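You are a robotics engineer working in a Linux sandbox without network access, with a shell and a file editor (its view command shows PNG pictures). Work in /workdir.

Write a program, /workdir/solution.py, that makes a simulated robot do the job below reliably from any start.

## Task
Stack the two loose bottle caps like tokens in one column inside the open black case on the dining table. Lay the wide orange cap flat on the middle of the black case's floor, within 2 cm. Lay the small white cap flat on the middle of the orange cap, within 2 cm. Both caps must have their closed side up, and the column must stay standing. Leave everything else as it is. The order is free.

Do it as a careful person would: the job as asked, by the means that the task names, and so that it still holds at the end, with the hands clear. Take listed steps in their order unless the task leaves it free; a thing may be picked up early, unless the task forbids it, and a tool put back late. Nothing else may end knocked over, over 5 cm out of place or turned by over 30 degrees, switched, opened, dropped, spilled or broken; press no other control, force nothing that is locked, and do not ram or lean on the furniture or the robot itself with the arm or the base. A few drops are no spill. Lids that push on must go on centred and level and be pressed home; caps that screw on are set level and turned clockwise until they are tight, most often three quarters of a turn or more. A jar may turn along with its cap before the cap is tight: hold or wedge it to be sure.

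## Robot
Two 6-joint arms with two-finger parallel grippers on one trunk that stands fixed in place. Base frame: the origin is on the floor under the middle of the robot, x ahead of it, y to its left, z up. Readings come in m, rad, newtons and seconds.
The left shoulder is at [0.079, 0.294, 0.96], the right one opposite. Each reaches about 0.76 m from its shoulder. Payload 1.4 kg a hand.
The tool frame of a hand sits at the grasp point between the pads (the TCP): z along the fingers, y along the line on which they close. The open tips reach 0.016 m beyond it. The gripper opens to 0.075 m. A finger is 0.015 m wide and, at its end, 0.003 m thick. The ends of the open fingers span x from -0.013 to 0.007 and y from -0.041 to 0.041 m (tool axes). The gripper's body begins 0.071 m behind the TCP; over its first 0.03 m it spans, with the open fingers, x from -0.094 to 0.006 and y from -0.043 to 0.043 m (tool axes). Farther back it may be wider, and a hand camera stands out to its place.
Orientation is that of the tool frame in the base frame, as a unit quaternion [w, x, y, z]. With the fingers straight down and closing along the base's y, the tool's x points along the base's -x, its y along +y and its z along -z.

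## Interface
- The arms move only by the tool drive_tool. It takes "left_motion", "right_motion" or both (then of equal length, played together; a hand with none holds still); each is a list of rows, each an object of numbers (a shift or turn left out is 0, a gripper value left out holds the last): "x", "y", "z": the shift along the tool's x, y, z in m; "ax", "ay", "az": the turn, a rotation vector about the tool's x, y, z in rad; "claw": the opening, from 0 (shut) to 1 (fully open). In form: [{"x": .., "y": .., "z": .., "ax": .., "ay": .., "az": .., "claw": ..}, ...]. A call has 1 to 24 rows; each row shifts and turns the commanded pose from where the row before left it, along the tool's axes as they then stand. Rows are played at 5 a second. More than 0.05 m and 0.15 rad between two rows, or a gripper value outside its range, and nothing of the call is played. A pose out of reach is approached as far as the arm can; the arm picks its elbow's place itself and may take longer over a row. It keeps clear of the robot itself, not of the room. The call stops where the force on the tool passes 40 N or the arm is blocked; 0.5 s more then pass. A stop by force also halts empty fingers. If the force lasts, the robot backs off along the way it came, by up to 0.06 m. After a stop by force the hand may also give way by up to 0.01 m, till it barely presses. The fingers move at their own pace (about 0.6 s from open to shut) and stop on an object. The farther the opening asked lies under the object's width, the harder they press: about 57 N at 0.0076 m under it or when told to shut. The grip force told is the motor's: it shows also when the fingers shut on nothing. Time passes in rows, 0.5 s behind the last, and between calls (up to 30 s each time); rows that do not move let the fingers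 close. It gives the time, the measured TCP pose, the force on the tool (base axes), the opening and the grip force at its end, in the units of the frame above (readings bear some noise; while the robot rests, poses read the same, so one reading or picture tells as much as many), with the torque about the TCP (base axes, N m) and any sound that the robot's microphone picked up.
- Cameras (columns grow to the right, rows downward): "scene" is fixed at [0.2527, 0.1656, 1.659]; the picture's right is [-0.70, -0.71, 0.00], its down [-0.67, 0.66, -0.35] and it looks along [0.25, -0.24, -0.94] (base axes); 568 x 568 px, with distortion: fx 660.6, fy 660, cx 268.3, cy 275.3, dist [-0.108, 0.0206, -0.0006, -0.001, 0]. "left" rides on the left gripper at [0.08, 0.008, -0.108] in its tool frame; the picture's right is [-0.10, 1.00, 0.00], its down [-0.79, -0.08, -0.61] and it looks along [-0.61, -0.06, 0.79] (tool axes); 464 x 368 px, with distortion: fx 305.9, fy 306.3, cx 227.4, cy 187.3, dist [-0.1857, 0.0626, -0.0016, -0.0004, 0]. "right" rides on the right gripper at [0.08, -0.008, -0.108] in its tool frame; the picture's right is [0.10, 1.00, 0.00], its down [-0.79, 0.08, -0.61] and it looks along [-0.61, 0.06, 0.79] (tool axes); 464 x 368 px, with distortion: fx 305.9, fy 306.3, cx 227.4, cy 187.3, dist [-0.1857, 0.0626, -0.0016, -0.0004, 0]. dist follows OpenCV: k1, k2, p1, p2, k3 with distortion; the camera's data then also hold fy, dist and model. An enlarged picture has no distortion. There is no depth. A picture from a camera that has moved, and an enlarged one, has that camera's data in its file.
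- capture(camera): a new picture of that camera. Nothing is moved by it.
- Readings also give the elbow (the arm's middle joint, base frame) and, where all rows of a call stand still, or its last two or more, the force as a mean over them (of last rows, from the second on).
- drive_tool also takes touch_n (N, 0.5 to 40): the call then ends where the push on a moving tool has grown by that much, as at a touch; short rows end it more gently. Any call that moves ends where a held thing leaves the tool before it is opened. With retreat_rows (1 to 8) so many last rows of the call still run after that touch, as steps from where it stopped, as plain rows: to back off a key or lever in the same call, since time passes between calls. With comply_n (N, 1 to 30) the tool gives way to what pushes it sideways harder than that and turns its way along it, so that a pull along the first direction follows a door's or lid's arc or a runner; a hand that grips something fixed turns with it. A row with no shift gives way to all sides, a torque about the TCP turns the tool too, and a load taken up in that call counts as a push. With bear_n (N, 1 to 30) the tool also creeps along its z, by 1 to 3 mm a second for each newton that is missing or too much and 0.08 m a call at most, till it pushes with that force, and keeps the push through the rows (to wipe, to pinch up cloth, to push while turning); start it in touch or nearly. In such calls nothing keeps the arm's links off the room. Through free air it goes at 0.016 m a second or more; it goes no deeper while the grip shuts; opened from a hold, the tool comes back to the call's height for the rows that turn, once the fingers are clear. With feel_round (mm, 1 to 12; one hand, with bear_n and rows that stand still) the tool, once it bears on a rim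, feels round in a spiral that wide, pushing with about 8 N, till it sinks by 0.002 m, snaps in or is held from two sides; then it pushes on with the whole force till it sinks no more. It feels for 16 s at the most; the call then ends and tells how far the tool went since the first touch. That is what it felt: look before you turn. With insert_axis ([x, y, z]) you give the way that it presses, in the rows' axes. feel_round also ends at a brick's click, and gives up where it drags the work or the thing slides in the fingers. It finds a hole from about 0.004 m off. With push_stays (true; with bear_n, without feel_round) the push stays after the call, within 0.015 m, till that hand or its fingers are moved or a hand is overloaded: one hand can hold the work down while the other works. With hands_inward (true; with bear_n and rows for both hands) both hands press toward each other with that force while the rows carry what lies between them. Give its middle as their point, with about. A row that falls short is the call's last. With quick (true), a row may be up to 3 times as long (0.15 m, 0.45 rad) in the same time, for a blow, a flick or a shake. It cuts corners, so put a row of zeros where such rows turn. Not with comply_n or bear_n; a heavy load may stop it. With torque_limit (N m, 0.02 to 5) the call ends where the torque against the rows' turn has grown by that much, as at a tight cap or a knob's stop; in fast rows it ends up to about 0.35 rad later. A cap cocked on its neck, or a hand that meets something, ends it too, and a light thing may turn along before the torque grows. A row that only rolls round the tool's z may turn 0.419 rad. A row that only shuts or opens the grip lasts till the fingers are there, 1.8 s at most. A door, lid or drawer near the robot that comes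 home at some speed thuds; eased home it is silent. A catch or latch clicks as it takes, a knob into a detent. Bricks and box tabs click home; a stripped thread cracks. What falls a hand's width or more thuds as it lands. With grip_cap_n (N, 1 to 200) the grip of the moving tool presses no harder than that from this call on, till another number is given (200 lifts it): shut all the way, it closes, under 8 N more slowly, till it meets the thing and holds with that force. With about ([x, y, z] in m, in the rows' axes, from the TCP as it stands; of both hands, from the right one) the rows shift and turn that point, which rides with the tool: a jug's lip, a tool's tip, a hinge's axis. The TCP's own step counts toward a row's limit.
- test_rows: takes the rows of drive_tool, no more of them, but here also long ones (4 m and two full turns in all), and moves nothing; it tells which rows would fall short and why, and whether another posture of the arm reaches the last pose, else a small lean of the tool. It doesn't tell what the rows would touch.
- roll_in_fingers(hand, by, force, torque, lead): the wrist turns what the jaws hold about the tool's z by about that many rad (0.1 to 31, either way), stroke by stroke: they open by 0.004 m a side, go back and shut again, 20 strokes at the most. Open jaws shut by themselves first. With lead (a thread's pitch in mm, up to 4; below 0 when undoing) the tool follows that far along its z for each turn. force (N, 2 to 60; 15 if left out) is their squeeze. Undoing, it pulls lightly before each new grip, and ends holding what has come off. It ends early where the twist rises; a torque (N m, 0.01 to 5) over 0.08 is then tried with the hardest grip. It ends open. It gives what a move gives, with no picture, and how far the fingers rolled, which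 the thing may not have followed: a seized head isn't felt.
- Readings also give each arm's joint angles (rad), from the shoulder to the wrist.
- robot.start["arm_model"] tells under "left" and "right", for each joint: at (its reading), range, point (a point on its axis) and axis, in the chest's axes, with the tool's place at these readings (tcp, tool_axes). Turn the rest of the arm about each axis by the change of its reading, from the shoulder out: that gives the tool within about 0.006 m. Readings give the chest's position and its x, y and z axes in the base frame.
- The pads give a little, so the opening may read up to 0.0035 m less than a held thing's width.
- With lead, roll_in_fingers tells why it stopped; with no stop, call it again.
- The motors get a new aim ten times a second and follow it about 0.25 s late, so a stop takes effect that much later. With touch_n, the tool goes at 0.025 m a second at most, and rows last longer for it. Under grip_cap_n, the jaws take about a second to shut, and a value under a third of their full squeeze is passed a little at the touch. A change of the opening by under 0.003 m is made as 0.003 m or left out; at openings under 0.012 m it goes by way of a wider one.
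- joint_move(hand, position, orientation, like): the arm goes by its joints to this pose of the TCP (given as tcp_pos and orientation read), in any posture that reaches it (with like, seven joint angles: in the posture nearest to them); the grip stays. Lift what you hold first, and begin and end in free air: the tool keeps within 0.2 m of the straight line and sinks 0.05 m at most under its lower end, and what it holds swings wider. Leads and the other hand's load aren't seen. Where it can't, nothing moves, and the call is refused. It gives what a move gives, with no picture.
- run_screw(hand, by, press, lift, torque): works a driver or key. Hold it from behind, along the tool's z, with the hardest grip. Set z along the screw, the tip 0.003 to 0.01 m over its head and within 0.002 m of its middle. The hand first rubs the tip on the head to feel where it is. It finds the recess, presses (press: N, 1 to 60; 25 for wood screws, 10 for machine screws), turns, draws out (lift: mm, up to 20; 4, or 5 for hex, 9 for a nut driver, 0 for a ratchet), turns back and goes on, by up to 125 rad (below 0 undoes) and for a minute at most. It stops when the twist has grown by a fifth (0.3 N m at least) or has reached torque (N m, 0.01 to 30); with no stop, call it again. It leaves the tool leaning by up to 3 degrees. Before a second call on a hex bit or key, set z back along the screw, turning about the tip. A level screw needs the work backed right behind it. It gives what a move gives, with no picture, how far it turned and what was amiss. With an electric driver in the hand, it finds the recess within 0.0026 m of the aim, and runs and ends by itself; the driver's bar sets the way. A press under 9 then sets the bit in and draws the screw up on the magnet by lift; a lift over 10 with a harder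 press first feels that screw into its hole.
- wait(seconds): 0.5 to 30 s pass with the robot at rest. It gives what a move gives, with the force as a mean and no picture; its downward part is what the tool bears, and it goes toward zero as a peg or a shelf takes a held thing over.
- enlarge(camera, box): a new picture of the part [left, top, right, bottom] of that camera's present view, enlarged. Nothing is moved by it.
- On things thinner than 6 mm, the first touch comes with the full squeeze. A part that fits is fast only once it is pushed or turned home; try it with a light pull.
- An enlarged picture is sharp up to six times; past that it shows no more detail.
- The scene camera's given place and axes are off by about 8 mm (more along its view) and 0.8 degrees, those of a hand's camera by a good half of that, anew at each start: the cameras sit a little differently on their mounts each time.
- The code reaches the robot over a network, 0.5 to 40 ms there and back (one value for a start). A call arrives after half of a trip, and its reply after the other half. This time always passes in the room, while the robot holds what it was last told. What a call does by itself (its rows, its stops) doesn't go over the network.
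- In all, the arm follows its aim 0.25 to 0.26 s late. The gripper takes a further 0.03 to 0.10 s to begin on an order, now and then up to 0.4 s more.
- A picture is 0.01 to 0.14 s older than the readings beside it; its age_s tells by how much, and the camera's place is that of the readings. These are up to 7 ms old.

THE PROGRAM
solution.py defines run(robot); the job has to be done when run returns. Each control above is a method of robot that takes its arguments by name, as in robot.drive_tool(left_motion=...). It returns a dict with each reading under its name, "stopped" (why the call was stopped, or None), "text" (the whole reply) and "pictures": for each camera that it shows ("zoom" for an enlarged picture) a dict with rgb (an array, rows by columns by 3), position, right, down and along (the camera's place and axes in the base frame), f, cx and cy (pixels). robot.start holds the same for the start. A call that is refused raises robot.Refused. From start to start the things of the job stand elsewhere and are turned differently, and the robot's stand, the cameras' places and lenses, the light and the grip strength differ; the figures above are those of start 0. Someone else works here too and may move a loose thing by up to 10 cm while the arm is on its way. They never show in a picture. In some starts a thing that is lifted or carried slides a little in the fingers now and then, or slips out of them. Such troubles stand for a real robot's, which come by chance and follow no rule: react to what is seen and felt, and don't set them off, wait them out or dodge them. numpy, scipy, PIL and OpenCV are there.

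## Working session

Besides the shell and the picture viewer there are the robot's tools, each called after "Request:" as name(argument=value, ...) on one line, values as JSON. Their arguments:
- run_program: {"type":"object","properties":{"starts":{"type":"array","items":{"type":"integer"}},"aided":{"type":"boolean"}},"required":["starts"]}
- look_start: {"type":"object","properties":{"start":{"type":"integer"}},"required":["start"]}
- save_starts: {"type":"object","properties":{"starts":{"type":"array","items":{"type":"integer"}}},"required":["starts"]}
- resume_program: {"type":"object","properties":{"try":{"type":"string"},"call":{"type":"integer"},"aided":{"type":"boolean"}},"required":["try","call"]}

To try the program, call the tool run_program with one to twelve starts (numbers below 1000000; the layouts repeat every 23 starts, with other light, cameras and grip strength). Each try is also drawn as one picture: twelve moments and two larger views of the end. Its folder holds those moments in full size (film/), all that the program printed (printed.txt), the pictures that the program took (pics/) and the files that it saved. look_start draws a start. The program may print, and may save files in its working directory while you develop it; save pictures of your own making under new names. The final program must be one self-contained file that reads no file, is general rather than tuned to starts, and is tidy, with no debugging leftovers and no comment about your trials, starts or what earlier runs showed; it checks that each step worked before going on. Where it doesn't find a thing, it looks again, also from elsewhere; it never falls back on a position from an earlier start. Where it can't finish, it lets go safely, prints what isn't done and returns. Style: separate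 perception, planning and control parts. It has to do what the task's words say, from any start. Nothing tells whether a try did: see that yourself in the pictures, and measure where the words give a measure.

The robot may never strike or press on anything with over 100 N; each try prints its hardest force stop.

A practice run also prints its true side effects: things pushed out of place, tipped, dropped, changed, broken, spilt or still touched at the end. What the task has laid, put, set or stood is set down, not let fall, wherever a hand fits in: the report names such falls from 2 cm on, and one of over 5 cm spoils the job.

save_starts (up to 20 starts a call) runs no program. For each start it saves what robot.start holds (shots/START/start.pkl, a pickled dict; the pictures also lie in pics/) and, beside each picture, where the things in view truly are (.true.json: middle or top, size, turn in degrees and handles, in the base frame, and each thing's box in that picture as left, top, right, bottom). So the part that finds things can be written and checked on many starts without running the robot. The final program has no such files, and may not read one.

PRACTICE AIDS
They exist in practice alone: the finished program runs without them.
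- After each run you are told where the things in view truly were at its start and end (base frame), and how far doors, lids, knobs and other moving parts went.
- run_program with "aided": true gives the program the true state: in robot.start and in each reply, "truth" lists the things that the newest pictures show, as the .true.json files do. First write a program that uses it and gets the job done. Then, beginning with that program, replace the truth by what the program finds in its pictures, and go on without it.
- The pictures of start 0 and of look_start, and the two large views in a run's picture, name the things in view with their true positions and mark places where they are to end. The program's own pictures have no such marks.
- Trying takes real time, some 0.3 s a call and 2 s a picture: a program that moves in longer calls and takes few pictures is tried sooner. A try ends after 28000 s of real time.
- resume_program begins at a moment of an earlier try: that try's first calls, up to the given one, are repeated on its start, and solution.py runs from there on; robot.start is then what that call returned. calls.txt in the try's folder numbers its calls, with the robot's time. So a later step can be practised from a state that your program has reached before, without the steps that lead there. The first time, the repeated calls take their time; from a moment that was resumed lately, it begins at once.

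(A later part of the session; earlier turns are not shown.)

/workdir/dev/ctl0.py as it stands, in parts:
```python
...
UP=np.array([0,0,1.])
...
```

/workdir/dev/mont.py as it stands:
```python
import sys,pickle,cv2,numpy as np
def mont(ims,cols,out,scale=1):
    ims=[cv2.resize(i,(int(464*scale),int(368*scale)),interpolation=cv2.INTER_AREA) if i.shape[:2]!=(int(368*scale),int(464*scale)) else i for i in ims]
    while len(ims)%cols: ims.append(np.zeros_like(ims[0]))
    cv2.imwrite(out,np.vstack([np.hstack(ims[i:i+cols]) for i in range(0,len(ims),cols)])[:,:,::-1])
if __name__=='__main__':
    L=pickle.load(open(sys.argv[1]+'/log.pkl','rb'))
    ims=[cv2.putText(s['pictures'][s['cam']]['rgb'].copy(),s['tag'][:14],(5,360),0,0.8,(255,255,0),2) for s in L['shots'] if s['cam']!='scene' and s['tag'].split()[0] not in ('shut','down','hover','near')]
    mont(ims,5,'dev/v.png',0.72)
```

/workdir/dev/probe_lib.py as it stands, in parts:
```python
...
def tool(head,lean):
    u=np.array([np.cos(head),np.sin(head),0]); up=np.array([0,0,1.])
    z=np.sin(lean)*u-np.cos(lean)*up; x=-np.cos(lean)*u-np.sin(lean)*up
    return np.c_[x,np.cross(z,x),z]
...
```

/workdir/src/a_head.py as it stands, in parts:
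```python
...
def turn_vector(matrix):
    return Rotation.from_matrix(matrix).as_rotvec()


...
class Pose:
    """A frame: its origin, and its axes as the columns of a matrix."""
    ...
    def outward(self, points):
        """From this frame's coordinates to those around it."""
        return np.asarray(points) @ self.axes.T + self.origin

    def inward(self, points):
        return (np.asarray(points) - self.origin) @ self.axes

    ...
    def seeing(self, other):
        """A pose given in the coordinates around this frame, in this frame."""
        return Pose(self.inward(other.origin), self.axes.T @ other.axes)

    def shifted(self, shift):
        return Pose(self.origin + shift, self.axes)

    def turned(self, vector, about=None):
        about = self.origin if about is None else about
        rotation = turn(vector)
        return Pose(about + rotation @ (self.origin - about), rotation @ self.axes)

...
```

```bash
cd /workdir; cat > src/b_see.py <<'E'


# =============================================================================
# Perception
# =============================================================================

class Picture:
    """A camera's picture, with the maps between space and pixels."""

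    def __init__(self, data):
        self.rgb = np.asarray(data["rgb"], np.float32)
        axes = np.column_stack([data["right"], data["down"], data["along"]])
        self.pose = Pose(np.array(data["position"], float), Rotation.from_matrix(axes).as_matrix())
        self.focal = np.array([data["f"], data.get("fy", data["f"])], float)
        self.centre = np.array([data["cx"], data["cy"]], float)
        self.dist = np.array(data.get("dist", np.zeros(5)), float)
        self.size = np.array(self.rgb.shape[1::-1])
        self.hidden = np.zeros(self.rgb.shape[:2], np.uint8)
        self.logs = np.log(cv2.GaussianBlur(self.rgb, (0, 0), 0.8) + 15.0)

    def project(self, points):
        local = self.pose.inward(np.atleast_2d(points))
        x, y = (local[:, :2] / np.maximum(local[:, 2:], 0.01)).T
        k1, k2, p1, p2, k3 = self.dist
        r2 = x * x + y * y
        radial = 1 + r2 * (k1 + r2 * (k2 + r2 * k3))
        bent = np.c_[x * radial + 2 * p1 * x * y + p2 * (r2 + 2 * x * x),
                     y * radial + p1 * (r2 + 2 * y * y) + 2 * p2 * x * y]
        return bent * self.focal + self.centre

    def on_plane(self, pixels, z):
        """Where the pixels' rays meet a level plane; NaN where they do not."""
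        bent = (np.atleast_2d(pixels) - self.centre) / self.focal
        flat = cv2.undistortPoints(bent[:, None], np.eye(3), self.dist)[:, 0]
        rays = np.c_[flat, np.ones(len(flat))] @ self.pose.axes.T
        fall = np.where(rays[:, 2] < -0.02, rays[:, 2], np.nan)
        return self.pose.origin + rays * ((z - self.pose.origin[2]) / fall)[:, None]

    def scale(self, point):
        """Pixels per metre at a point."""
        return self.focal[0] / max(self.pose.inward(point)[2], 0.01)

    def shows(self, pixels):
        """Which pixels lie in the picture and are not hidden."""
        inside = np.all((pixels > 3) & (pixels < self.size - 4), axis=1)
        column, row = np.clip(np.rint(pixels), 0, self.size - 1).astype(int).T
        return inside & (self.hidden[row, column] == 0)

    def hide(self, corners, margin):
        """Marks what a convex body covers, so that no edges are taken from there."""
        hull = cv2.convexHull(np.clip(self.project(corners), -3000, 3000).astype(np.int32))
        cv2.fillConvexPoly(self.hidden, hull, 1)
        cv2.polylines(self.hidden, [hull], True, 1, 2 * margin)


def sample(image, pixels):
    """An image's values at an (n, m, 2) array of pixels."""
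    pixels = np.ascontiguousarray(pixels, np.float32)
    return cv2.remap(image, pixels, None, cv2.INTER_LINEAR, borderMode=cv2.BORDER_REPLICATE)


# ---- Colour cues: higher on the thing than around it, whatever the light ----

def orange_cue(logs):
    return logs[..., 0] - logs[..., 2]


def white_cue(logs):
    return 0.5 * (logs[..., 1] - 2.5 * (logs[..., 0] - logs[..., 1]))


def black_cue(logs):
    top = logs.max(axis=-1)
    return -0.7 * (top + 1.5 * (top - logs.min(axis=-1)))


def grey_cue(logs):
    return -3.0 * (logs[..., 0] - logs[..., 1])


CUES = {ORANGE: orange_cue, WHITE: white_cue, CASE: black_cue}
CUE_STEP = 0.05             # a cue's fall per pixel at a clear edge


# ---- Fitting outlines to edges ----

@dataclass(frozen=True, eq=False)
class Sighting:
    pose: Pose
    support: float          # the share of the visible outline that lies on an edge
    visible: float          # the share of the outline that is in view


def spread_along(ring, lengths, count):
    """Evenly spread points on a polyline, and the line's direction at each."""
    ends = np.cumsum(lengths)
    marks = (np.arange(count) + 0.5) / count * ends[-1]
    piece = np.searchsorted(ends, marks)
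    steps = np.diff(ring, axis=0)[piece]
    left = (ends[piece] - marks) / lengths[piece]
    return ring[piece + 1] - steps * left[:, None], steps


def silhouette(picture, shape, count=72):
    """A function that gives a shape's outline, in the shape's frame, for a pose."""
    corners = shape.corners

    def outline(pose):
        local = picture.pose.inward(pose.outward(corners))
        flat = local[:, :2] / np.maximum(local[:, 2:], 0.01)
        hull = cv2.convexHull(flat.astype(np.float32), returnPoints=False).ravel()
        hull = np.r_[hull, hull[0]]
        return spread_along(corners[hull], np.linalg.norm(np.diff(flat[hull], axis=0), axis=1), count)
    return outline


def traced(picture, pose, points, steps):
    """An outline's pixels and outward normals."""
    pixels = picture.project(pose.outward(points))
    along = picture.project(pose.outward(points + 0.01 * steps)) - pixels
    along /= np.linalg.norm(along, axis=1, keepdims=True) + 1e-12
    return pixels, np.c_[along[:, 1], -along[:, 0]]


def profiles(image, pixels, normals, reach):
    """The image across the outline, in half pixels from inside to outside."""
    offsets = np.arange(-2 * reach, 2 * reach + 1) / 2
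    lines = pixels[:, None] + offsets[None, :, None] * normals[:, None]
    sideways = (normals[:, ::-1] * [1, -1])[:, None]
    return offsets, sum(sample(image, lines + side * sideways) for side in (-1, 0, 1)) / 3


def steepest_fall(offsets, values, reach):
    """For each profile, where it falls most steeply near its middle, and by how much a pixel."""
    fall = (values[:, :-4] - values[:, 4:]) / 2
    offsets = offsets[2:-2]
    nearness = np.where(np.abs(offsets) <= reach, np.exp(-0.5 * (offsets / reach) ** 2), 0.0)
    rows = np.arange(len(fall))
    best = np.clip(np.argmax(fall * nearness, axis=1), 2, len(offsets) - 3)
    best += np.argmax([fall[rows, best + step] for step in (-1, 0, 1)], axis=0) - 1
    before, peak, after = (fall[rows, best + step] for step in (-1, 0, 1))
    between = np.clip((after - before) / np.maximum(2 * (2 * peak - before - after), 1e-9), -1, 1)
    return offsets[best] + between / 2, peak


def cue_edges(cue_image, pixels, normals, reach):
    offsets, values = profiles(cue_image, pixels, normals, reach + 2)
    shift, fall = steepest_fall(offsets, values, reach)
    return shift, np.clip(fall / CUE_STEP, 0, 1)


def colour_edges(picture, pixels, normals):
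    """Finds edges finely, by the colours that meet at each point."""
    offsets, colours = profiles(picture.rgb, pixels, normals, 4)
    contrast = colours[:, :4].mean(axis=1) - colours[:, -4:].mean(axis=1)
    size = np.linalg.norm(contrast, axis=1)
    values = np.einsum("nmc,nc->nm", colours, contrast / (size[:, None] + 1e-6))
    return steepest_fall(offsets, values, 2)[0], np.clip(size / 20, 0, 1)


def fit_outline(picture, cue_image, outline, start, prior, doubt):
    """Moves a pose till its outline lies on the picture's edges.

    doubt holds how far the pose may lie from the prior: along x, y, z and about them.
    """
    pose, doubt = start, np.asarray(doubt, float)
    for reach in (7, 5, 4, 3, 2, 0, 0):
        points, steps = outline(pose)
        pixels, normals = traced(picture, pose, points, steps)
        shift, weight = (cue_edges(cue_image, pixels, normals, reach) if reach
                         else colour_edges(picture, pixels, normals))
        weight = weight * picture.shows(pixels)
        places = pose.outward(points)
        motions = [*np.eye(3), *(np.cross(axis, places - pose.origin) for axis in np.eye(3))]
        slopes = np.column_stack([np.sum((picture.project(places + 1e-5 * motion) - pixels) * normals, axis=1)
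                                  for motion in motions]) / 1e-5
        astray = np.r_[pose.origin - prior.origin, turn_vector(pose.axes @ prior.axes.T)]
        change = np.zeros(6)
        for _ in range(4):
            trust = weight / (1 + ((shift - slopes @ change) / max(0.4 * reach, 0.6)) ** 2) ** 2
            change = np.linalg.solve(slopes.T @ (slopes * trust[:, None]) + np.diag(doubt ** -2),
                                     slopes.T @ (trust * shift) - astray / doubt ** 2)
        pose = pose.turned(change[3:]).shifted(change[:3])
    pixels, normals = traced(picture, pose, *outline(pose))
    shift, weight = cue_edges(cue_image, pixels, normals, 3)
    shown = picture.shows(pixels)
    on_edge = shown & (np.abs(shift) < 1.5) & (weight > 0.4)
    return Sighting(pose, on_edge.sum() / max(shown.sum(), 1), shown.mean())


def best_shifts(picture, cue_image, outline, poses, reach, count):
    """Slides each pose's outline over the picture and returns the best placed poses."""
    smooth = cv2.GaussianBlur(cue_image, (0, 0), 1.3)
    slope = np.dstack([cv2.Sobel(smooth, cv2.CV_32F, *order) / 8 for order in ((1, 0), (0, 1))])
    slope[picture.hidden > 0] = 0
    pad = 2 * reach + 1
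    slope = np.pad(slope, ((pad, pad), (pad, pad), (0, 0)))
    found = []
    for pose in poses:
        pixels, normals = traced(picture, pose, *outline(pose))
        score = np.zeros((reach + 1, reach + 1), np.float32)
        for (column, row), normal in zip(np.rint(pixels).astype(int) + pad - reach, normals):
            if 0 <= column < slope.shape[1] - pad and 0 <= row < slope.shape[0] - pad:
                window = slope[row:row + pad:2, column:column + pad:2]
                score += np.clip(window @ (-normal / CUE_STEP).astype(np.float32), -1, 1)
        row, column = np.unravel_index(np.argmax(score), score.shape)
        camera = picture.pose
        right, down = (2 * np.array([column, row]) - reach) / picture.scale(pose.origin)
        found.append((score[row, column], pose.shifted(camera.axes @ [right, down, 0.0])))
    return [pose for _, pose in sorted(found, key=lambda entry: -entry[0])[:count]]


def nearer_and_farther(picture, pose, depth, count):
    ray = pose.origin - picture.pose.origin
    return [pose.shifted(ray / np.linalg.norm(ray) * step) for step in np.linspace(-depth, depth, count)]


def locate(picture, shape, expected, doubt, swings=(0.0,)):
    """Finds a shape near its expected pose; returns the best sighting."""
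    cue_image = CUES[shape](picture.logs)
    outline = silhouette(picture, shape, 120 if shape is CASE else 72)
    reach = int(np.clip(2.5 * doubt[0] * picture.scale(expected.origin), 8, 90))
    poses = [pose for swing in swings
             for pose in nearer_and_farther(picture, expected.turned(UP * swing), 1.5 * doubt[2], 5)]
    fits = [fit_outline(picture, cue_image, outline, start, Pose(expected.origin, start.axes), doubt)
            for start in best_shifts(picture, cue_image, outline, poses, reach, 3)]
    return max(fits, key=lambda fit: fit.support * np.sqrt(fit.visible))


# ---- The fingers as the hand's camera sees them ----

# One finger in the tool's frame, with y counted from its pad.
FINGER_OUTLINE = np.array([[-0.0197, 0.0005, 0.0005], [-0.0062, 0.0, 0.0155], [0.0047, 0.0, 0.0160],
                           [0.0045, 0.0027, 0.0168], [0.0053, 0.0073, -0.0107], [0.0056, 0.0125, -0.0230]])
FINGER_BODY = np.array([[0.005, 0.0, 0.017], [-0.007, 0.0, 0.017], [0.005, 0.003, 0.017],
                        [0.006, 0.029, -0.060], [0.006, 0.0, -0.075], [-0.09, 0.0, -0.070]])


def finger(points, side, gap):
    return (points + [0.0, gap / 2, 0.0]) * [1, side, 1]


def find_fingers(picture, tool, gap):
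    """Where the tool truly is in a hand camera's picture, going by its fingertips."""
    lengths = np.linalg.norm(np.diff(FINGER_OUTLINE, axis=0), axis=1) * [0.6, 1, 3, 1, 0.6]
    halves = [spread_along(finger(FINGER_OUTLINE, side, gap)[::-side], lengths[::-side], 36) for side in (-1, 1)]
    points, steps = (np.vstack(parts) for parts in zip(*halves))

    def outline(_):
        return points, -steps
    cue_image = grey_cue(picture.logs)
    starts = best_shifts(picture, cue_image, outline, nearer_and_farther(picture, tool, 0.012, 9), 24, 2)
    doubt = [0.01] * 3 + [0.006] * 3
    return max((fit_outline(picture, cue_image, outline, start, tool, doubt) for start in starts),
               key=lambda fit: fit.support)


def hide_fingers(picture, tool, gap):
    for side in (-1, 1):
        picture.hide(tool.outward(finger(FINGER_BODY, side, gap)), 3)
E
cat > dev/common.py <<'E'
import sys,pickle,glob,json,time
sys.path.insert(0,'/workdir/dev')
from mont import mont
for f in ('a_head','b_see'): exec(open(f'/workdir/src/{f}.py').read())
np.set_printoptions(precision=1,suppress=True,linewidth=220)
def truth(r,name):
    for t in r['truth']:
        if t['name']==name: return t
def mount(h):
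    s=1 if h=='left' else -1
    ax=np.array([[-0.0973*s,0.9953,0],[-0.787,-0.077*s,-0.612],[-0.6092,-0.0596*s,0.7908]]).T
    return Pose(np.array([0.0799,0.0079*s,-0.1075]),Rotation.from_matrix(ax).as_matrix())
def tool_of(pic,h):
    m=mount(h); R=pic.pose.axes@m.axes.T; return Pose(pic.pose.origin-R@m.origin,R)
def draw(im,pic,pose,pts,col,k=1):
    for p in pic.project(pose.outward(pts)): cv2.circle(im,(int(round(((p[0]+.5)*k-.5)*8)),int(round(((p[1]+.5)*k-.5)*8))),6,col,-1,cv2.LINE_AA,3)
def bright(pic): return (255*(pic.rgb/255)**0.7).astype(np.uint8)
E
cat > dev/t1.py <<'E'
exec(open('/workdir/dev/common.py').read())
allo=[];ims=[]
for d in sorted(glob.glob('runs/009_*'))+['runs/006_start0']:
    L=pickle.load(open(d+'/log.pkl','rb')); o={}
    for s in L['shots']:
        if s['tag'].split()[0] in('far','view','hover','grasp'):
            pic=Picture(s['pictures'][s['cam']]); T=tool_of(pic,s['cam']); t=time.time(); f=find_fingers(pic,T,0.075); t=time.time()-t
            o.setdefault(s['cam'],[]).append(np.r_[T.inward(f.pose.origin)*1000,f.support*100])
            if s['tag'].startswith('view det'):
                im=bright(pic); 
                for sd in(-1,1): draw(im,pic,f.pose,spread_along(finger(FINGER_OUTLINE,sd,.075),np.ones(5),25)[0],(0,255,0))
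                hide_fingers(pic,f.pose,.075); cs,_=cv2.findContours(pic.hidden,cv2.RETR_LIST,cv2.CHAIN_APPROX_NONE); cv2.drawContours(im,cs,-1,(255,0,255),1); ims.append(im)
    for h,v in o.items(): v=np.array(v); print(d[5:],h,np.median(v,0),'sd',v.std(0),'min sup',v[:,3].min().round()); allo.append(np.median(v,0))
print(np.mean(allo,0),np.std(allo,0),t)
mont(ims[:6],3,'dev/v.png')
E
python3 dev/t1.py
```

```text
009_start1 right [-3.1 -0.6  2.7 40.3] sd [6.2 5.2 3.3 6.9] min sup 26.0
009_start10 right [-3.5  3.2 -5.5 41. ] sd [ 3.3  4.8  4.3 10.1] min sup 25.0
009_start12 left [-2.6 -0.8  4.3 46.5] sd [6.7 5.8 5.1 2.5] min sup 43.0
009_start14 right [ 1.6  7.4  1.2 34.7] sd [7.3 7.8 7.2 6.7] min sup 24.0
009_start14 left [ 0.8 -0.3  4.6 36.1] sd [1.6 4.8 4.5 6.9] min sup 32.0
009_start18 right [-0.3  1.5  5.9 72.2] sd [ 0.1  0.1  0.1 19.2] min sup 43.0
009_start18 left [-2.4 -2.8  8.1 29.9] sd [0.7 0.7 6.3 5.5] min sup 24.0
009_start2 right [ 4.6 -2.4 -1.4 45.8] sd [4.1 2.8 5.1 9. ] min sup 32.0
009_start3 right [ 3.5 -1.2 -1.5 56.2] sd [ 2.8  1.6  6.2 12.3] min sup 25.0
009_start4 right [ 7.9 -2.  -1.3 41.7] sd [ 1.7  1.1  3.4 21.1] min sup 17.0
009_start6 right [ 3.3 -2.5 -1.3 53.5] sd [ 5.9  5.5  7.9 14.3] min sup 31.0
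009_start7 right [-2.2  0.8  2.1 52.1] sd [0.7 0.  2.8 9.1] min sup 44.0
009_start8 right [ 5.  -0.9 -0.7 44.4] sd [ 3.9  2.2  6.5 13. ] min sup 24.0
009_start9 right [-5.5  0.9  2.8 35.4] sd [6.8 4.7 5.6 6.4] min sup 29.0
006_start0 right [-0.4 -0.5  2.6 39.6] sd [ 3.7  3.6  5.  11.5] min sup 22.0
[ 0.5 -0.   1.5 44.6] [ 3.7  2.5  3.4 10.2] 0.01895427703857422
```

View /workdir/dev/v.png

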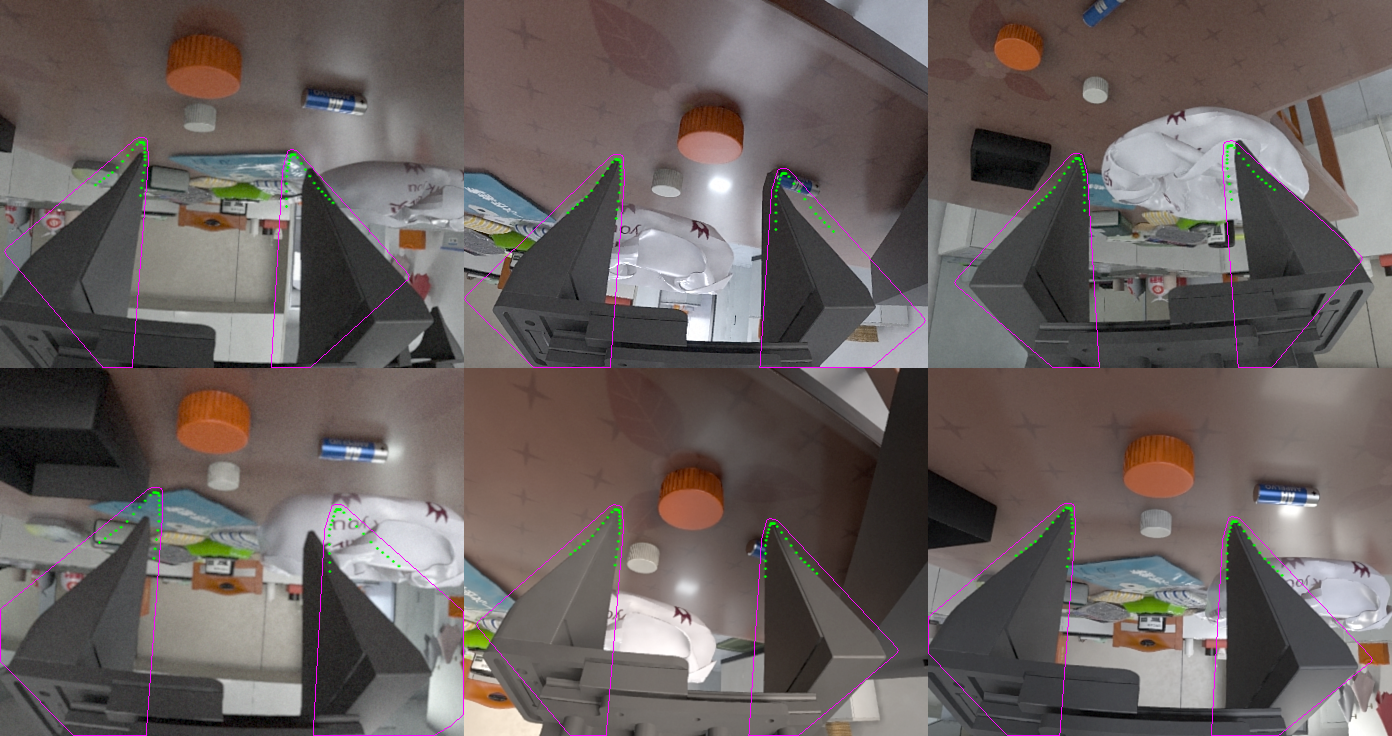

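```bash
cd /workdir; python3 - <<'E'
s=open('src/b_see.py').read()
s=s.replace('''def grey_cue(logs):
    return -3.0 * (logs[..., 0] - logs[..., 1])


''','')
s=s.replace('''def find_fingers(picture, tool, gap):
    """Where the tool truly is in a hand camera's picture, going by its fingertips."""''','''def find_fingers(picture, shut_picture, tool, gap):
    """Where the tool truly is, going by the fingertips that leave the picture's sides on shutting."""''')
s=s.replace('''    cue_image = grey_cue(picture.logs)
''','''    change = picture.logs - shut_picture.logs
    change = np.linalg.norm(change - np.median(change), axis=-1)
    cue_image = cv2.GaussianBlur(np.minimum(change, 0.4), (0, 0), 0.7)
''')
s=s.replace('''                        [0.006, 0.029, -0.060], [0.006, 0.0, -0.075], [-0.09, 0.0, -0.070]])''','''                        [0.006, 0.021, -0.044], [0.006, 0.026, -0.065], [0.006, 0.024, -0.085],
                        [0.006, 0.0, -0.085], [-0.09, 0.0, -0.075]])''')
open('src/b_see.py','w').write(s)
E
cat > dev/t1.py <<'E'
exec(open('/workdir/dev/common.py').read())
allo=[];ims=[];cal={}
for d in sorted(glob.glob('runs/009_*'))+['runs/006_start0']:
    L=pickle.load(open(d+'/log.pkl','rb')); o={}
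    S=L['shots']
    for s,s2 in zip(S,S[1:]):
        if s['tag'].split()[0]=='grasp':
            pic=Picture(s['pictures'][s['cam']]); T=tool_of(pic,s['cam']); f=find_fingers(pic,Picture(s2['pictures'][s['cam']]),T,0.075)
            o.setdefault(s['cam'],[]).append(np.r_[T.inward(f.pose.origin)*1000,f.support*100])
            if (d,s['cam']) not in cal or cal[d,s['cam']][1]<f.support: cal[d,s['cam']]=(T.seeing(f.pose).origin,f.support,T.seeing(f.pose).axes)
            if s['tag'].startswith('grasp lot'):
                im=bright(pic); 
                for sd in(-1,1): draw(im,pic,f.pose,spread_along(finger(FINGER_OUTLINE,sd,.075),np.ones(5),25)[0],(0,255,0))
                hide_fingers(pic,f.pose,.075); cs,_=cv2.findContours(pic.hidden,cv2.RETR_LIST,cv2.CHAIN_APPROX_NONE); cv2.drawContours(im,cs,-1,(255,0,255),1); ims.append(im)
    for h,v in o.items(): print(d[5:],h,*v); allo.append(v[-1])
print(np.mean(allo,0),np.std(allo,0))
pickle.dump(cal,open('dev/cal.pkl','wb'))
mont(ims[:6],3,'dev/v.png')
E
python3 dev/t1.py
```

```text
009_start1 right [ 0.2 -0.9 -6.4 84.7] [ 0.2 -0.9 -6.3 86.1]
009_start10 right [-9.4  1.9  4.3 66.7] [-9.4  1.8  4.4 81.9]
009_start12 left [ 0.3  1.9  6.3 95.8]
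009_start14 right [ 0.6  0.4 -2.  79.2]
009_start14 left [ 8.4  0.8 -4.5 75. ]
009_start18 right [-0.2  1.4  6.  62.5]
009_start18 left [ 2.6  1.6  3.9 87.5]
009_start2 right [ 4.6 -2.4 -1.4 62.5] [ 4.6 -2.4 -1.2 77.8]
009_start3 right [ 0.1 -2.9  1.9 79.2] [ 0.  -2.9  2.  88.9]
009_start4 right [ 7.8 -2.1 -1.1 72.2] [ 7.8 -2.  -1.2 84.7]
009_start6 right [ 3.4 -3.7 -1.3 83.3] [ 3.3 -3.7 -1.3 75. ]
009_start7 right [-2.2  0.8  2.1 86.1] [-2.4  0.8  2.3 91.7]
009_start8 right [ 5.1 -0.9 -5.4 50. ]
009_start9 right [-0.6 -2.1 -0.9 61.1] [-0.7 -2.  -0.6 65.3]
006_start0 right [-0.4 -1.7  2.4 93.1] [-0.6 -1.7  2.8 72.2]
[ 1.3 -0.5  0.3 78.2] [ 4.2  1.8  3.9 11.8]
```

View /workdir/dev/v.png

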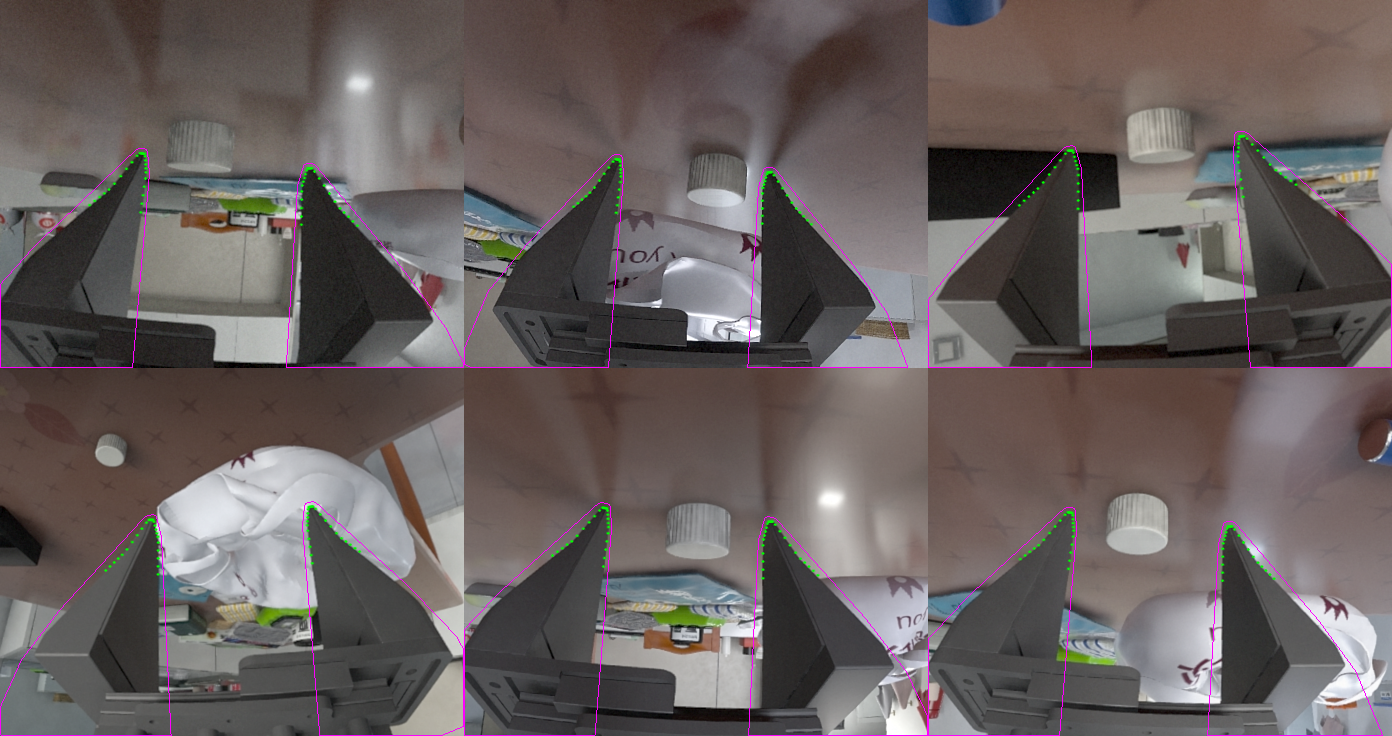

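```bash
cd /workdir && ls -la . src dev runs shots | head -150 && cat src/a_head.py
```

```text
.:
total 44
drwxr-xr-x  8 agent agent 4096 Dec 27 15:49 .
drwxr-xr-x 22 root  root  4096 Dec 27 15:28 ..
drwxr-xr-x  2 agent agent 4096 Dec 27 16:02 dev
drwxr-xr-x  2 agent agent 4096 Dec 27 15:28 pics
drwxr-xr-x 20 agent agent 4096 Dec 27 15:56 runs
drwxr-xr-x 42 agent agent 4096 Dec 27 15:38 shots
-rw-r--r--  1 agent agent 8218 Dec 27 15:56 solution.py
drwxr-xr-x  2 agent agent 4096 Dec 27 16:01 src
drwxr-xr-x  3 agent agent 4096 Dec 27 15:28 start0

dev:
total 10648
drwxr-xr-x 2 agent agent    4096 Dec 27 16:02 .
drwxr-xr-x 8 agent agent    4096 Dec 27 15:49 ..
-rw-r--r-- 1 agent agent    3649 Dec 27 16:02 cal.pkl
-rw-r--r-- 1 agent agent     881 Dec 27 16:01 common.py
-rw-r--r-- 1 agent agent    3976 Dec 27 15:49 ctl0.py
-rw-r--r-- 1 agent agent    1826 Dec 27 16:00 fing.py
-rw-r--r-- 1 agent agent    1826 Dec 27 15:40 kin.py
-rw-r--r-- 1 agent agent 2640283 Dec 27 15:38 m0.png
-rw-r--r-- 1 agent agent 2768689 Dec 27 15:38 m1.png
-rw-r--r-- 1 agent agent 2621505 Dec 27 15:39 m2.png
-rw-r--r-- 1 agent agent 1358107 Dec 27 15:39 m3.png
-rw-r--r-- 1 agent agent     696 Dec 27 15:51 mont.py
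-rw-r--r-- 1 agent agent    1084 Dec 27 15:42 p1.py
-rw-r--r-- 1 agent agent    1370 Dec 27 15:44 p2.py
-rw-r--r-- 1 agent agent     218 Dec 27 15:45 p3.py
-rw-r--r-- 1 agent agent    3769 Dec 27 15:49 p4.py
-rw-r--r-- 1 agent agent     996 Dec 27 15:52 p5.py
-rw-r--r-- 1 agent agent    2169 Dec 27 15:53 p6.py
-rw-r--r-- 1 agent agent    4242 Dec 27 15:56 p7.py
-rw-r--r-- 1 agent agent    1841 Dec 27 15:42 probe_lib.py
-rw-r--r-- 1 agent agent     836 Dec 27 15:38 summ.py
-rw-r--r-- 1 agent agent    1198 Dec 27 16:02 t1.py
-rw-r--r-- 1 agent agent 1425443 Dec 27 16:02 v.png

runs:
total 80
drwxr-xr-x 20 agent agent 4096 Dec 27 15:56 .
drwxr-xr-x  8 agent agent 4096 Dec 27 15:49 ..
drwxr-xr-x  4 agent agent 4096 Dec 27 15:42 003_start0
drwxr-xr-x  4 agent agent 4096 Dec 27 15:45 004_start0
drwxr-xr-x  4 agent agent 4096 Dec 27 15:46 005_start0
drwxr-xr-x  4 agent agent 4096 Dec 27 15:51 006_start0
drwxr-xr-x  4 agent agent 4096 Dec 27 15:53 007_start0
drwxr-xr-x  4 agent agent 4096 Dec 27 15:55 008_start0
drwxr-xr-x  4 agent agent 4096 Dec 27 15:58 009_start1
drwxr-xr-x  4 agent agent 4096 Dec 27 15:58 009_start10
drwxr-xr-x  4 agent agent 4096 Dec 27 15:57 009_start12
drwxr-xr-x  4 agent agent 4096 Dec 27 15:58 009_start14
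drwxr-xr-x  4 agent agent 4096 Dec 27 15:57 009_start18
drwxr-xr-x  4 agent agent 4096 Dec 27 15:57 009_start2
drwxr-xr-x  4 agent agent 4096 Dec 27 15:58 009_start3
drwxr-xr-x  4 agent agent 4096 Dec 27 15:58 009_start4
drwxr-xr-x  4 agent agent 4096 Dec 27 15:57 009_start6
drwxr-xr-x  4 agent agent 4096 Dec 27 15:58 009_start7
drwxr-xr-x  4 agent agent 4096 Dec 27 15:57 009_start8
drwxr-xr-x  4 agent agent 4096 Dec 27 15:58 009_start9

shots:
total 168
drwxr-xr-x 42 agent agent 4096 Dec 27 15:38 .
drwxr-xr-x  8 agent agent 4096 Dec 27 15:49 ..
drwxr-xr-x  3 agent agent 4096 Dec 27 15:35 0
drwxr-xr-x  3 agent agent 4096 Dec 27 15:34 1
drwxr-xr-x  3 agent agent 4096 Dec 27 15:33 10
drwxr-xr-x  3 agent agent 4096 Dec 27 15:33 11
drwxr-xr-x  3 agent agent 4096 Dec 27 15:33 12
drwxr-xr-x  3 agent agent 4096 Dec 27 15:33 13
drwxr-xr-x  3 agent agent 4096 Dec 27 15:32 14
drwxr-xr-x  3 agent agent 4096 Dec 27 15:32 15
drwxr-xr-x  3 agent agent 4096 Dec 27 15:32 16
drwxr-xr-x  3 agent agent 4096 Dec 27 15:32 17
drwxr-xr-x  3 agent agent 4096 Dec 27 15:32 18
drwxr-xr-x  3 agent agent 4096 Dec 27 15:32 19
drwxr-xr-x  3 agent agent 4096 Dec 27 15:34 2
drwxr-xr-x  3 agent agent 4096 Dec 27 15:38 20
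drwxr-xr-x  3 agent agent 4096 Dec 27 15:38 21
drwxr-xr-x  3 agent agent 4096 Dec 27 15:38 22
drwxr-xr-x  3 agent agent 4096 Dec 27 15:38 23
drwxr-xr-x  3 agent agent 4096 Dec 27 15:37 24
drwxr-xr-x  3 agent agent 4096 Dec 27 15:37 25
drwxr-xr-x  3 agent agent 4096 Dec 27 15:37 26
drwxr-xr-x  3 agent agent 4096 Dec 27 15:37 27
drwxr-xr-x  3 agent agent 4096 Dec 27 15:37 28
drwxr-xr-x  3 agent agent 4096 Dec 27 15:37 29
drwxr-xr-x  3 agent agent 4096 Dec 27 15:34 3
drwxr-xr-x  3 agent agent 4096 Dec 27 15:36 30
drwxr-xr-x  3 agent agent 4096 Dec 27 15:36 31
drwxr-xr-x  3 agent agent 4096 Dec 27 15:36 32
drwxr-xr-x  3 agent agent 4096 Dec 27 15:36 33
drwxr-xr-x  3 agent agent 4096 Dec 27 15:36 34
drwxr-xr-x  3 agent agent 4096 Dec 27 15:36 35
drwxr-xr-x  3 agent agent 4096 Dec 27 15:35 36
drwxr-xr-x  3 agent agent 4096 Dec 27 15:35 37
drwxr-xr-x  3 agent agent 4096 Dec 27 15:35 38
drwxr-xr-x  3 agent agent 4096 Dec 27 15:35 39
drwxr-xr-x  3 agent agent 4096 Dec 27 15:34 4
drwxr-xr-x  3 agent agent 4096 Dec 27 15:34 5
drwxr-xr-x  3 agent agent 4096 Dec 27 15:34 6
drwxr-xr-x  3 agent agent 4096 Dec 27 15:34 7
drwxr-xr-x  3 agent agent 4096 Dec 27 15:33 8
drwxr-xr-x  3 agent agent 4096 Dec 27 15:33 9

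src:
total 28
drwxr-xr-x 2 agent agent  4096 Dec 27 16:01 .
drwxr-xr-x 8 agent agent  4096 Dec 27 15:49 ..
-rw-r--r-- 1 agent agent  3937 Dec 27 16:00 a_head.py
-rw-r--r-- 1 agent agent 12389 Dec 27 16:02 b_see.py
"""Stack two bottle caps, closed side up, in the middle of an open black case.

The scene camera tells roughly where things are.  Each hand then steers by its
own camera, in which its fingers, the cap and the target are measured together,
so that the errors of the arm's readings drop out.  After every transfer the
table is surveyed anew, and the next step follows from what is seen.

Parts: geometry, perception, planning, control, job.  Units: m, rad, N.
"""
from dataclasses import dataclass, replace

import cv2
import numpy as np
from scipy.spatial.transform import Rotation

# =============================================================================
# Geometry
# =============================================================================

UP = np.array([0.0, 0.0, 1.0])
TABLE_Z = 0.76
CASE_FLOOR = 0.004          # the case's floor above its underside
FULL_GAP = 0.075            # the gripper's widest opening


def turn(vector):
    """The rotation matrix of a rotation vector."""
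    return cv2.Rodrigues(np.asarray(vector, float))[0]


def turn_vector(matrix):
    return Rotation.from_matrix(matrix).as_rotvec()


def turn_between(start, end):
    """The shortest rotation vector that takes one unit vector to another."""
    axis = np.cross(start, end)
    sine = np.linalg.norm(axis)
    return axis * np.arctan2(sine, start @ end) / sine if sine > 1e-9 else np.zeros(3)


def level(heading):
    """The level unit vector of a heading."""
    return np.array([np.cos(heading), np.sin(heading), 0.0])


def at_height(point, z):
    return np.array([point[0], point[1], z])


def level_distance(a, b):
    return float(np.hypot(a[0] - b[0], a[1] - b[1]))


@dataclass(frozen=True, eq=False)
class Pose:
    """A frame: its origin, and its axes as the columns of a matrix."""
    origin: np.ndarray
    axes: np.ndarray

    def outward(self, points):
        """From this frame's coordinates to those around it."""
        return np.asarray(points) @ self.axes.T + self.origin

    def inward(self, points):
        return (np.asarray(points) - self.origin) @ self.axes

    def carrying(self, other):
        """A pose given in this frame, in the coordinates around it."""
        return Pose(self.outward(other.origin), self.axes @ other.axes)

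    def seeing(self, other):
        """A pose given in the coordinates around this frame, in this frame."""
        return Pose(self.inward(other.origin), self.axes.T @ other.axes)

    def shifted(self, shift):
        return Pose(self.origin + shift, self.axes)

    def turned(self, vector, about=None):
        about = self.origin if about is None else about
        rotation = turn(vector)
        return Pose(about + rotation @ (self.origin - about), rotation @ self.axes)

    @property
    def tilt(self):
        """The angle between the frame's z and the vertical."""
        return float(np.arccos(np.clip(self.axes[2, 2], -1.0, 1.0)))


def upright(point, yaw=0.0):
    return Pose(np.asarray(point, float), turn(UP * yaw))


@dataclass(frozen=True, eq=False)
class Shape:
    """A convex prism; its frame sits in the middle of its underside."""
    name: str
    footprint: np.ndarray
    height: float

    @property
    def corners(self):
        return np.vstack([np.c_[self.footprint, np.full(len(self.footprint), z)]
                          for z in (0.0, self.height)])

    @property
    def radius(self):
        return float(np.linalg.norm(self.footprint, axis=1).max())


def disc(name, diameter, height):
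    angles = np.linspace(0, 2 * np.pi, 40, endpoint=False)
    return Shape(name, diameter / 2 * np.c_[np.cos(angles), np.sin(angles)], height)


def box(name, length, width, height):
    signs = np.array([[1, 1], [-1, 1], [-1, -1], [1, -1]])
    return Shape(name, signs * [length / 2, width / 2], height)


ORANGE = disc("orange cap", 0.045, 0.020)
WHITE = disc("white cap", 0.029, 0.018)
CASE = box("black case", 0.153, 0.123, 0.0375)
```

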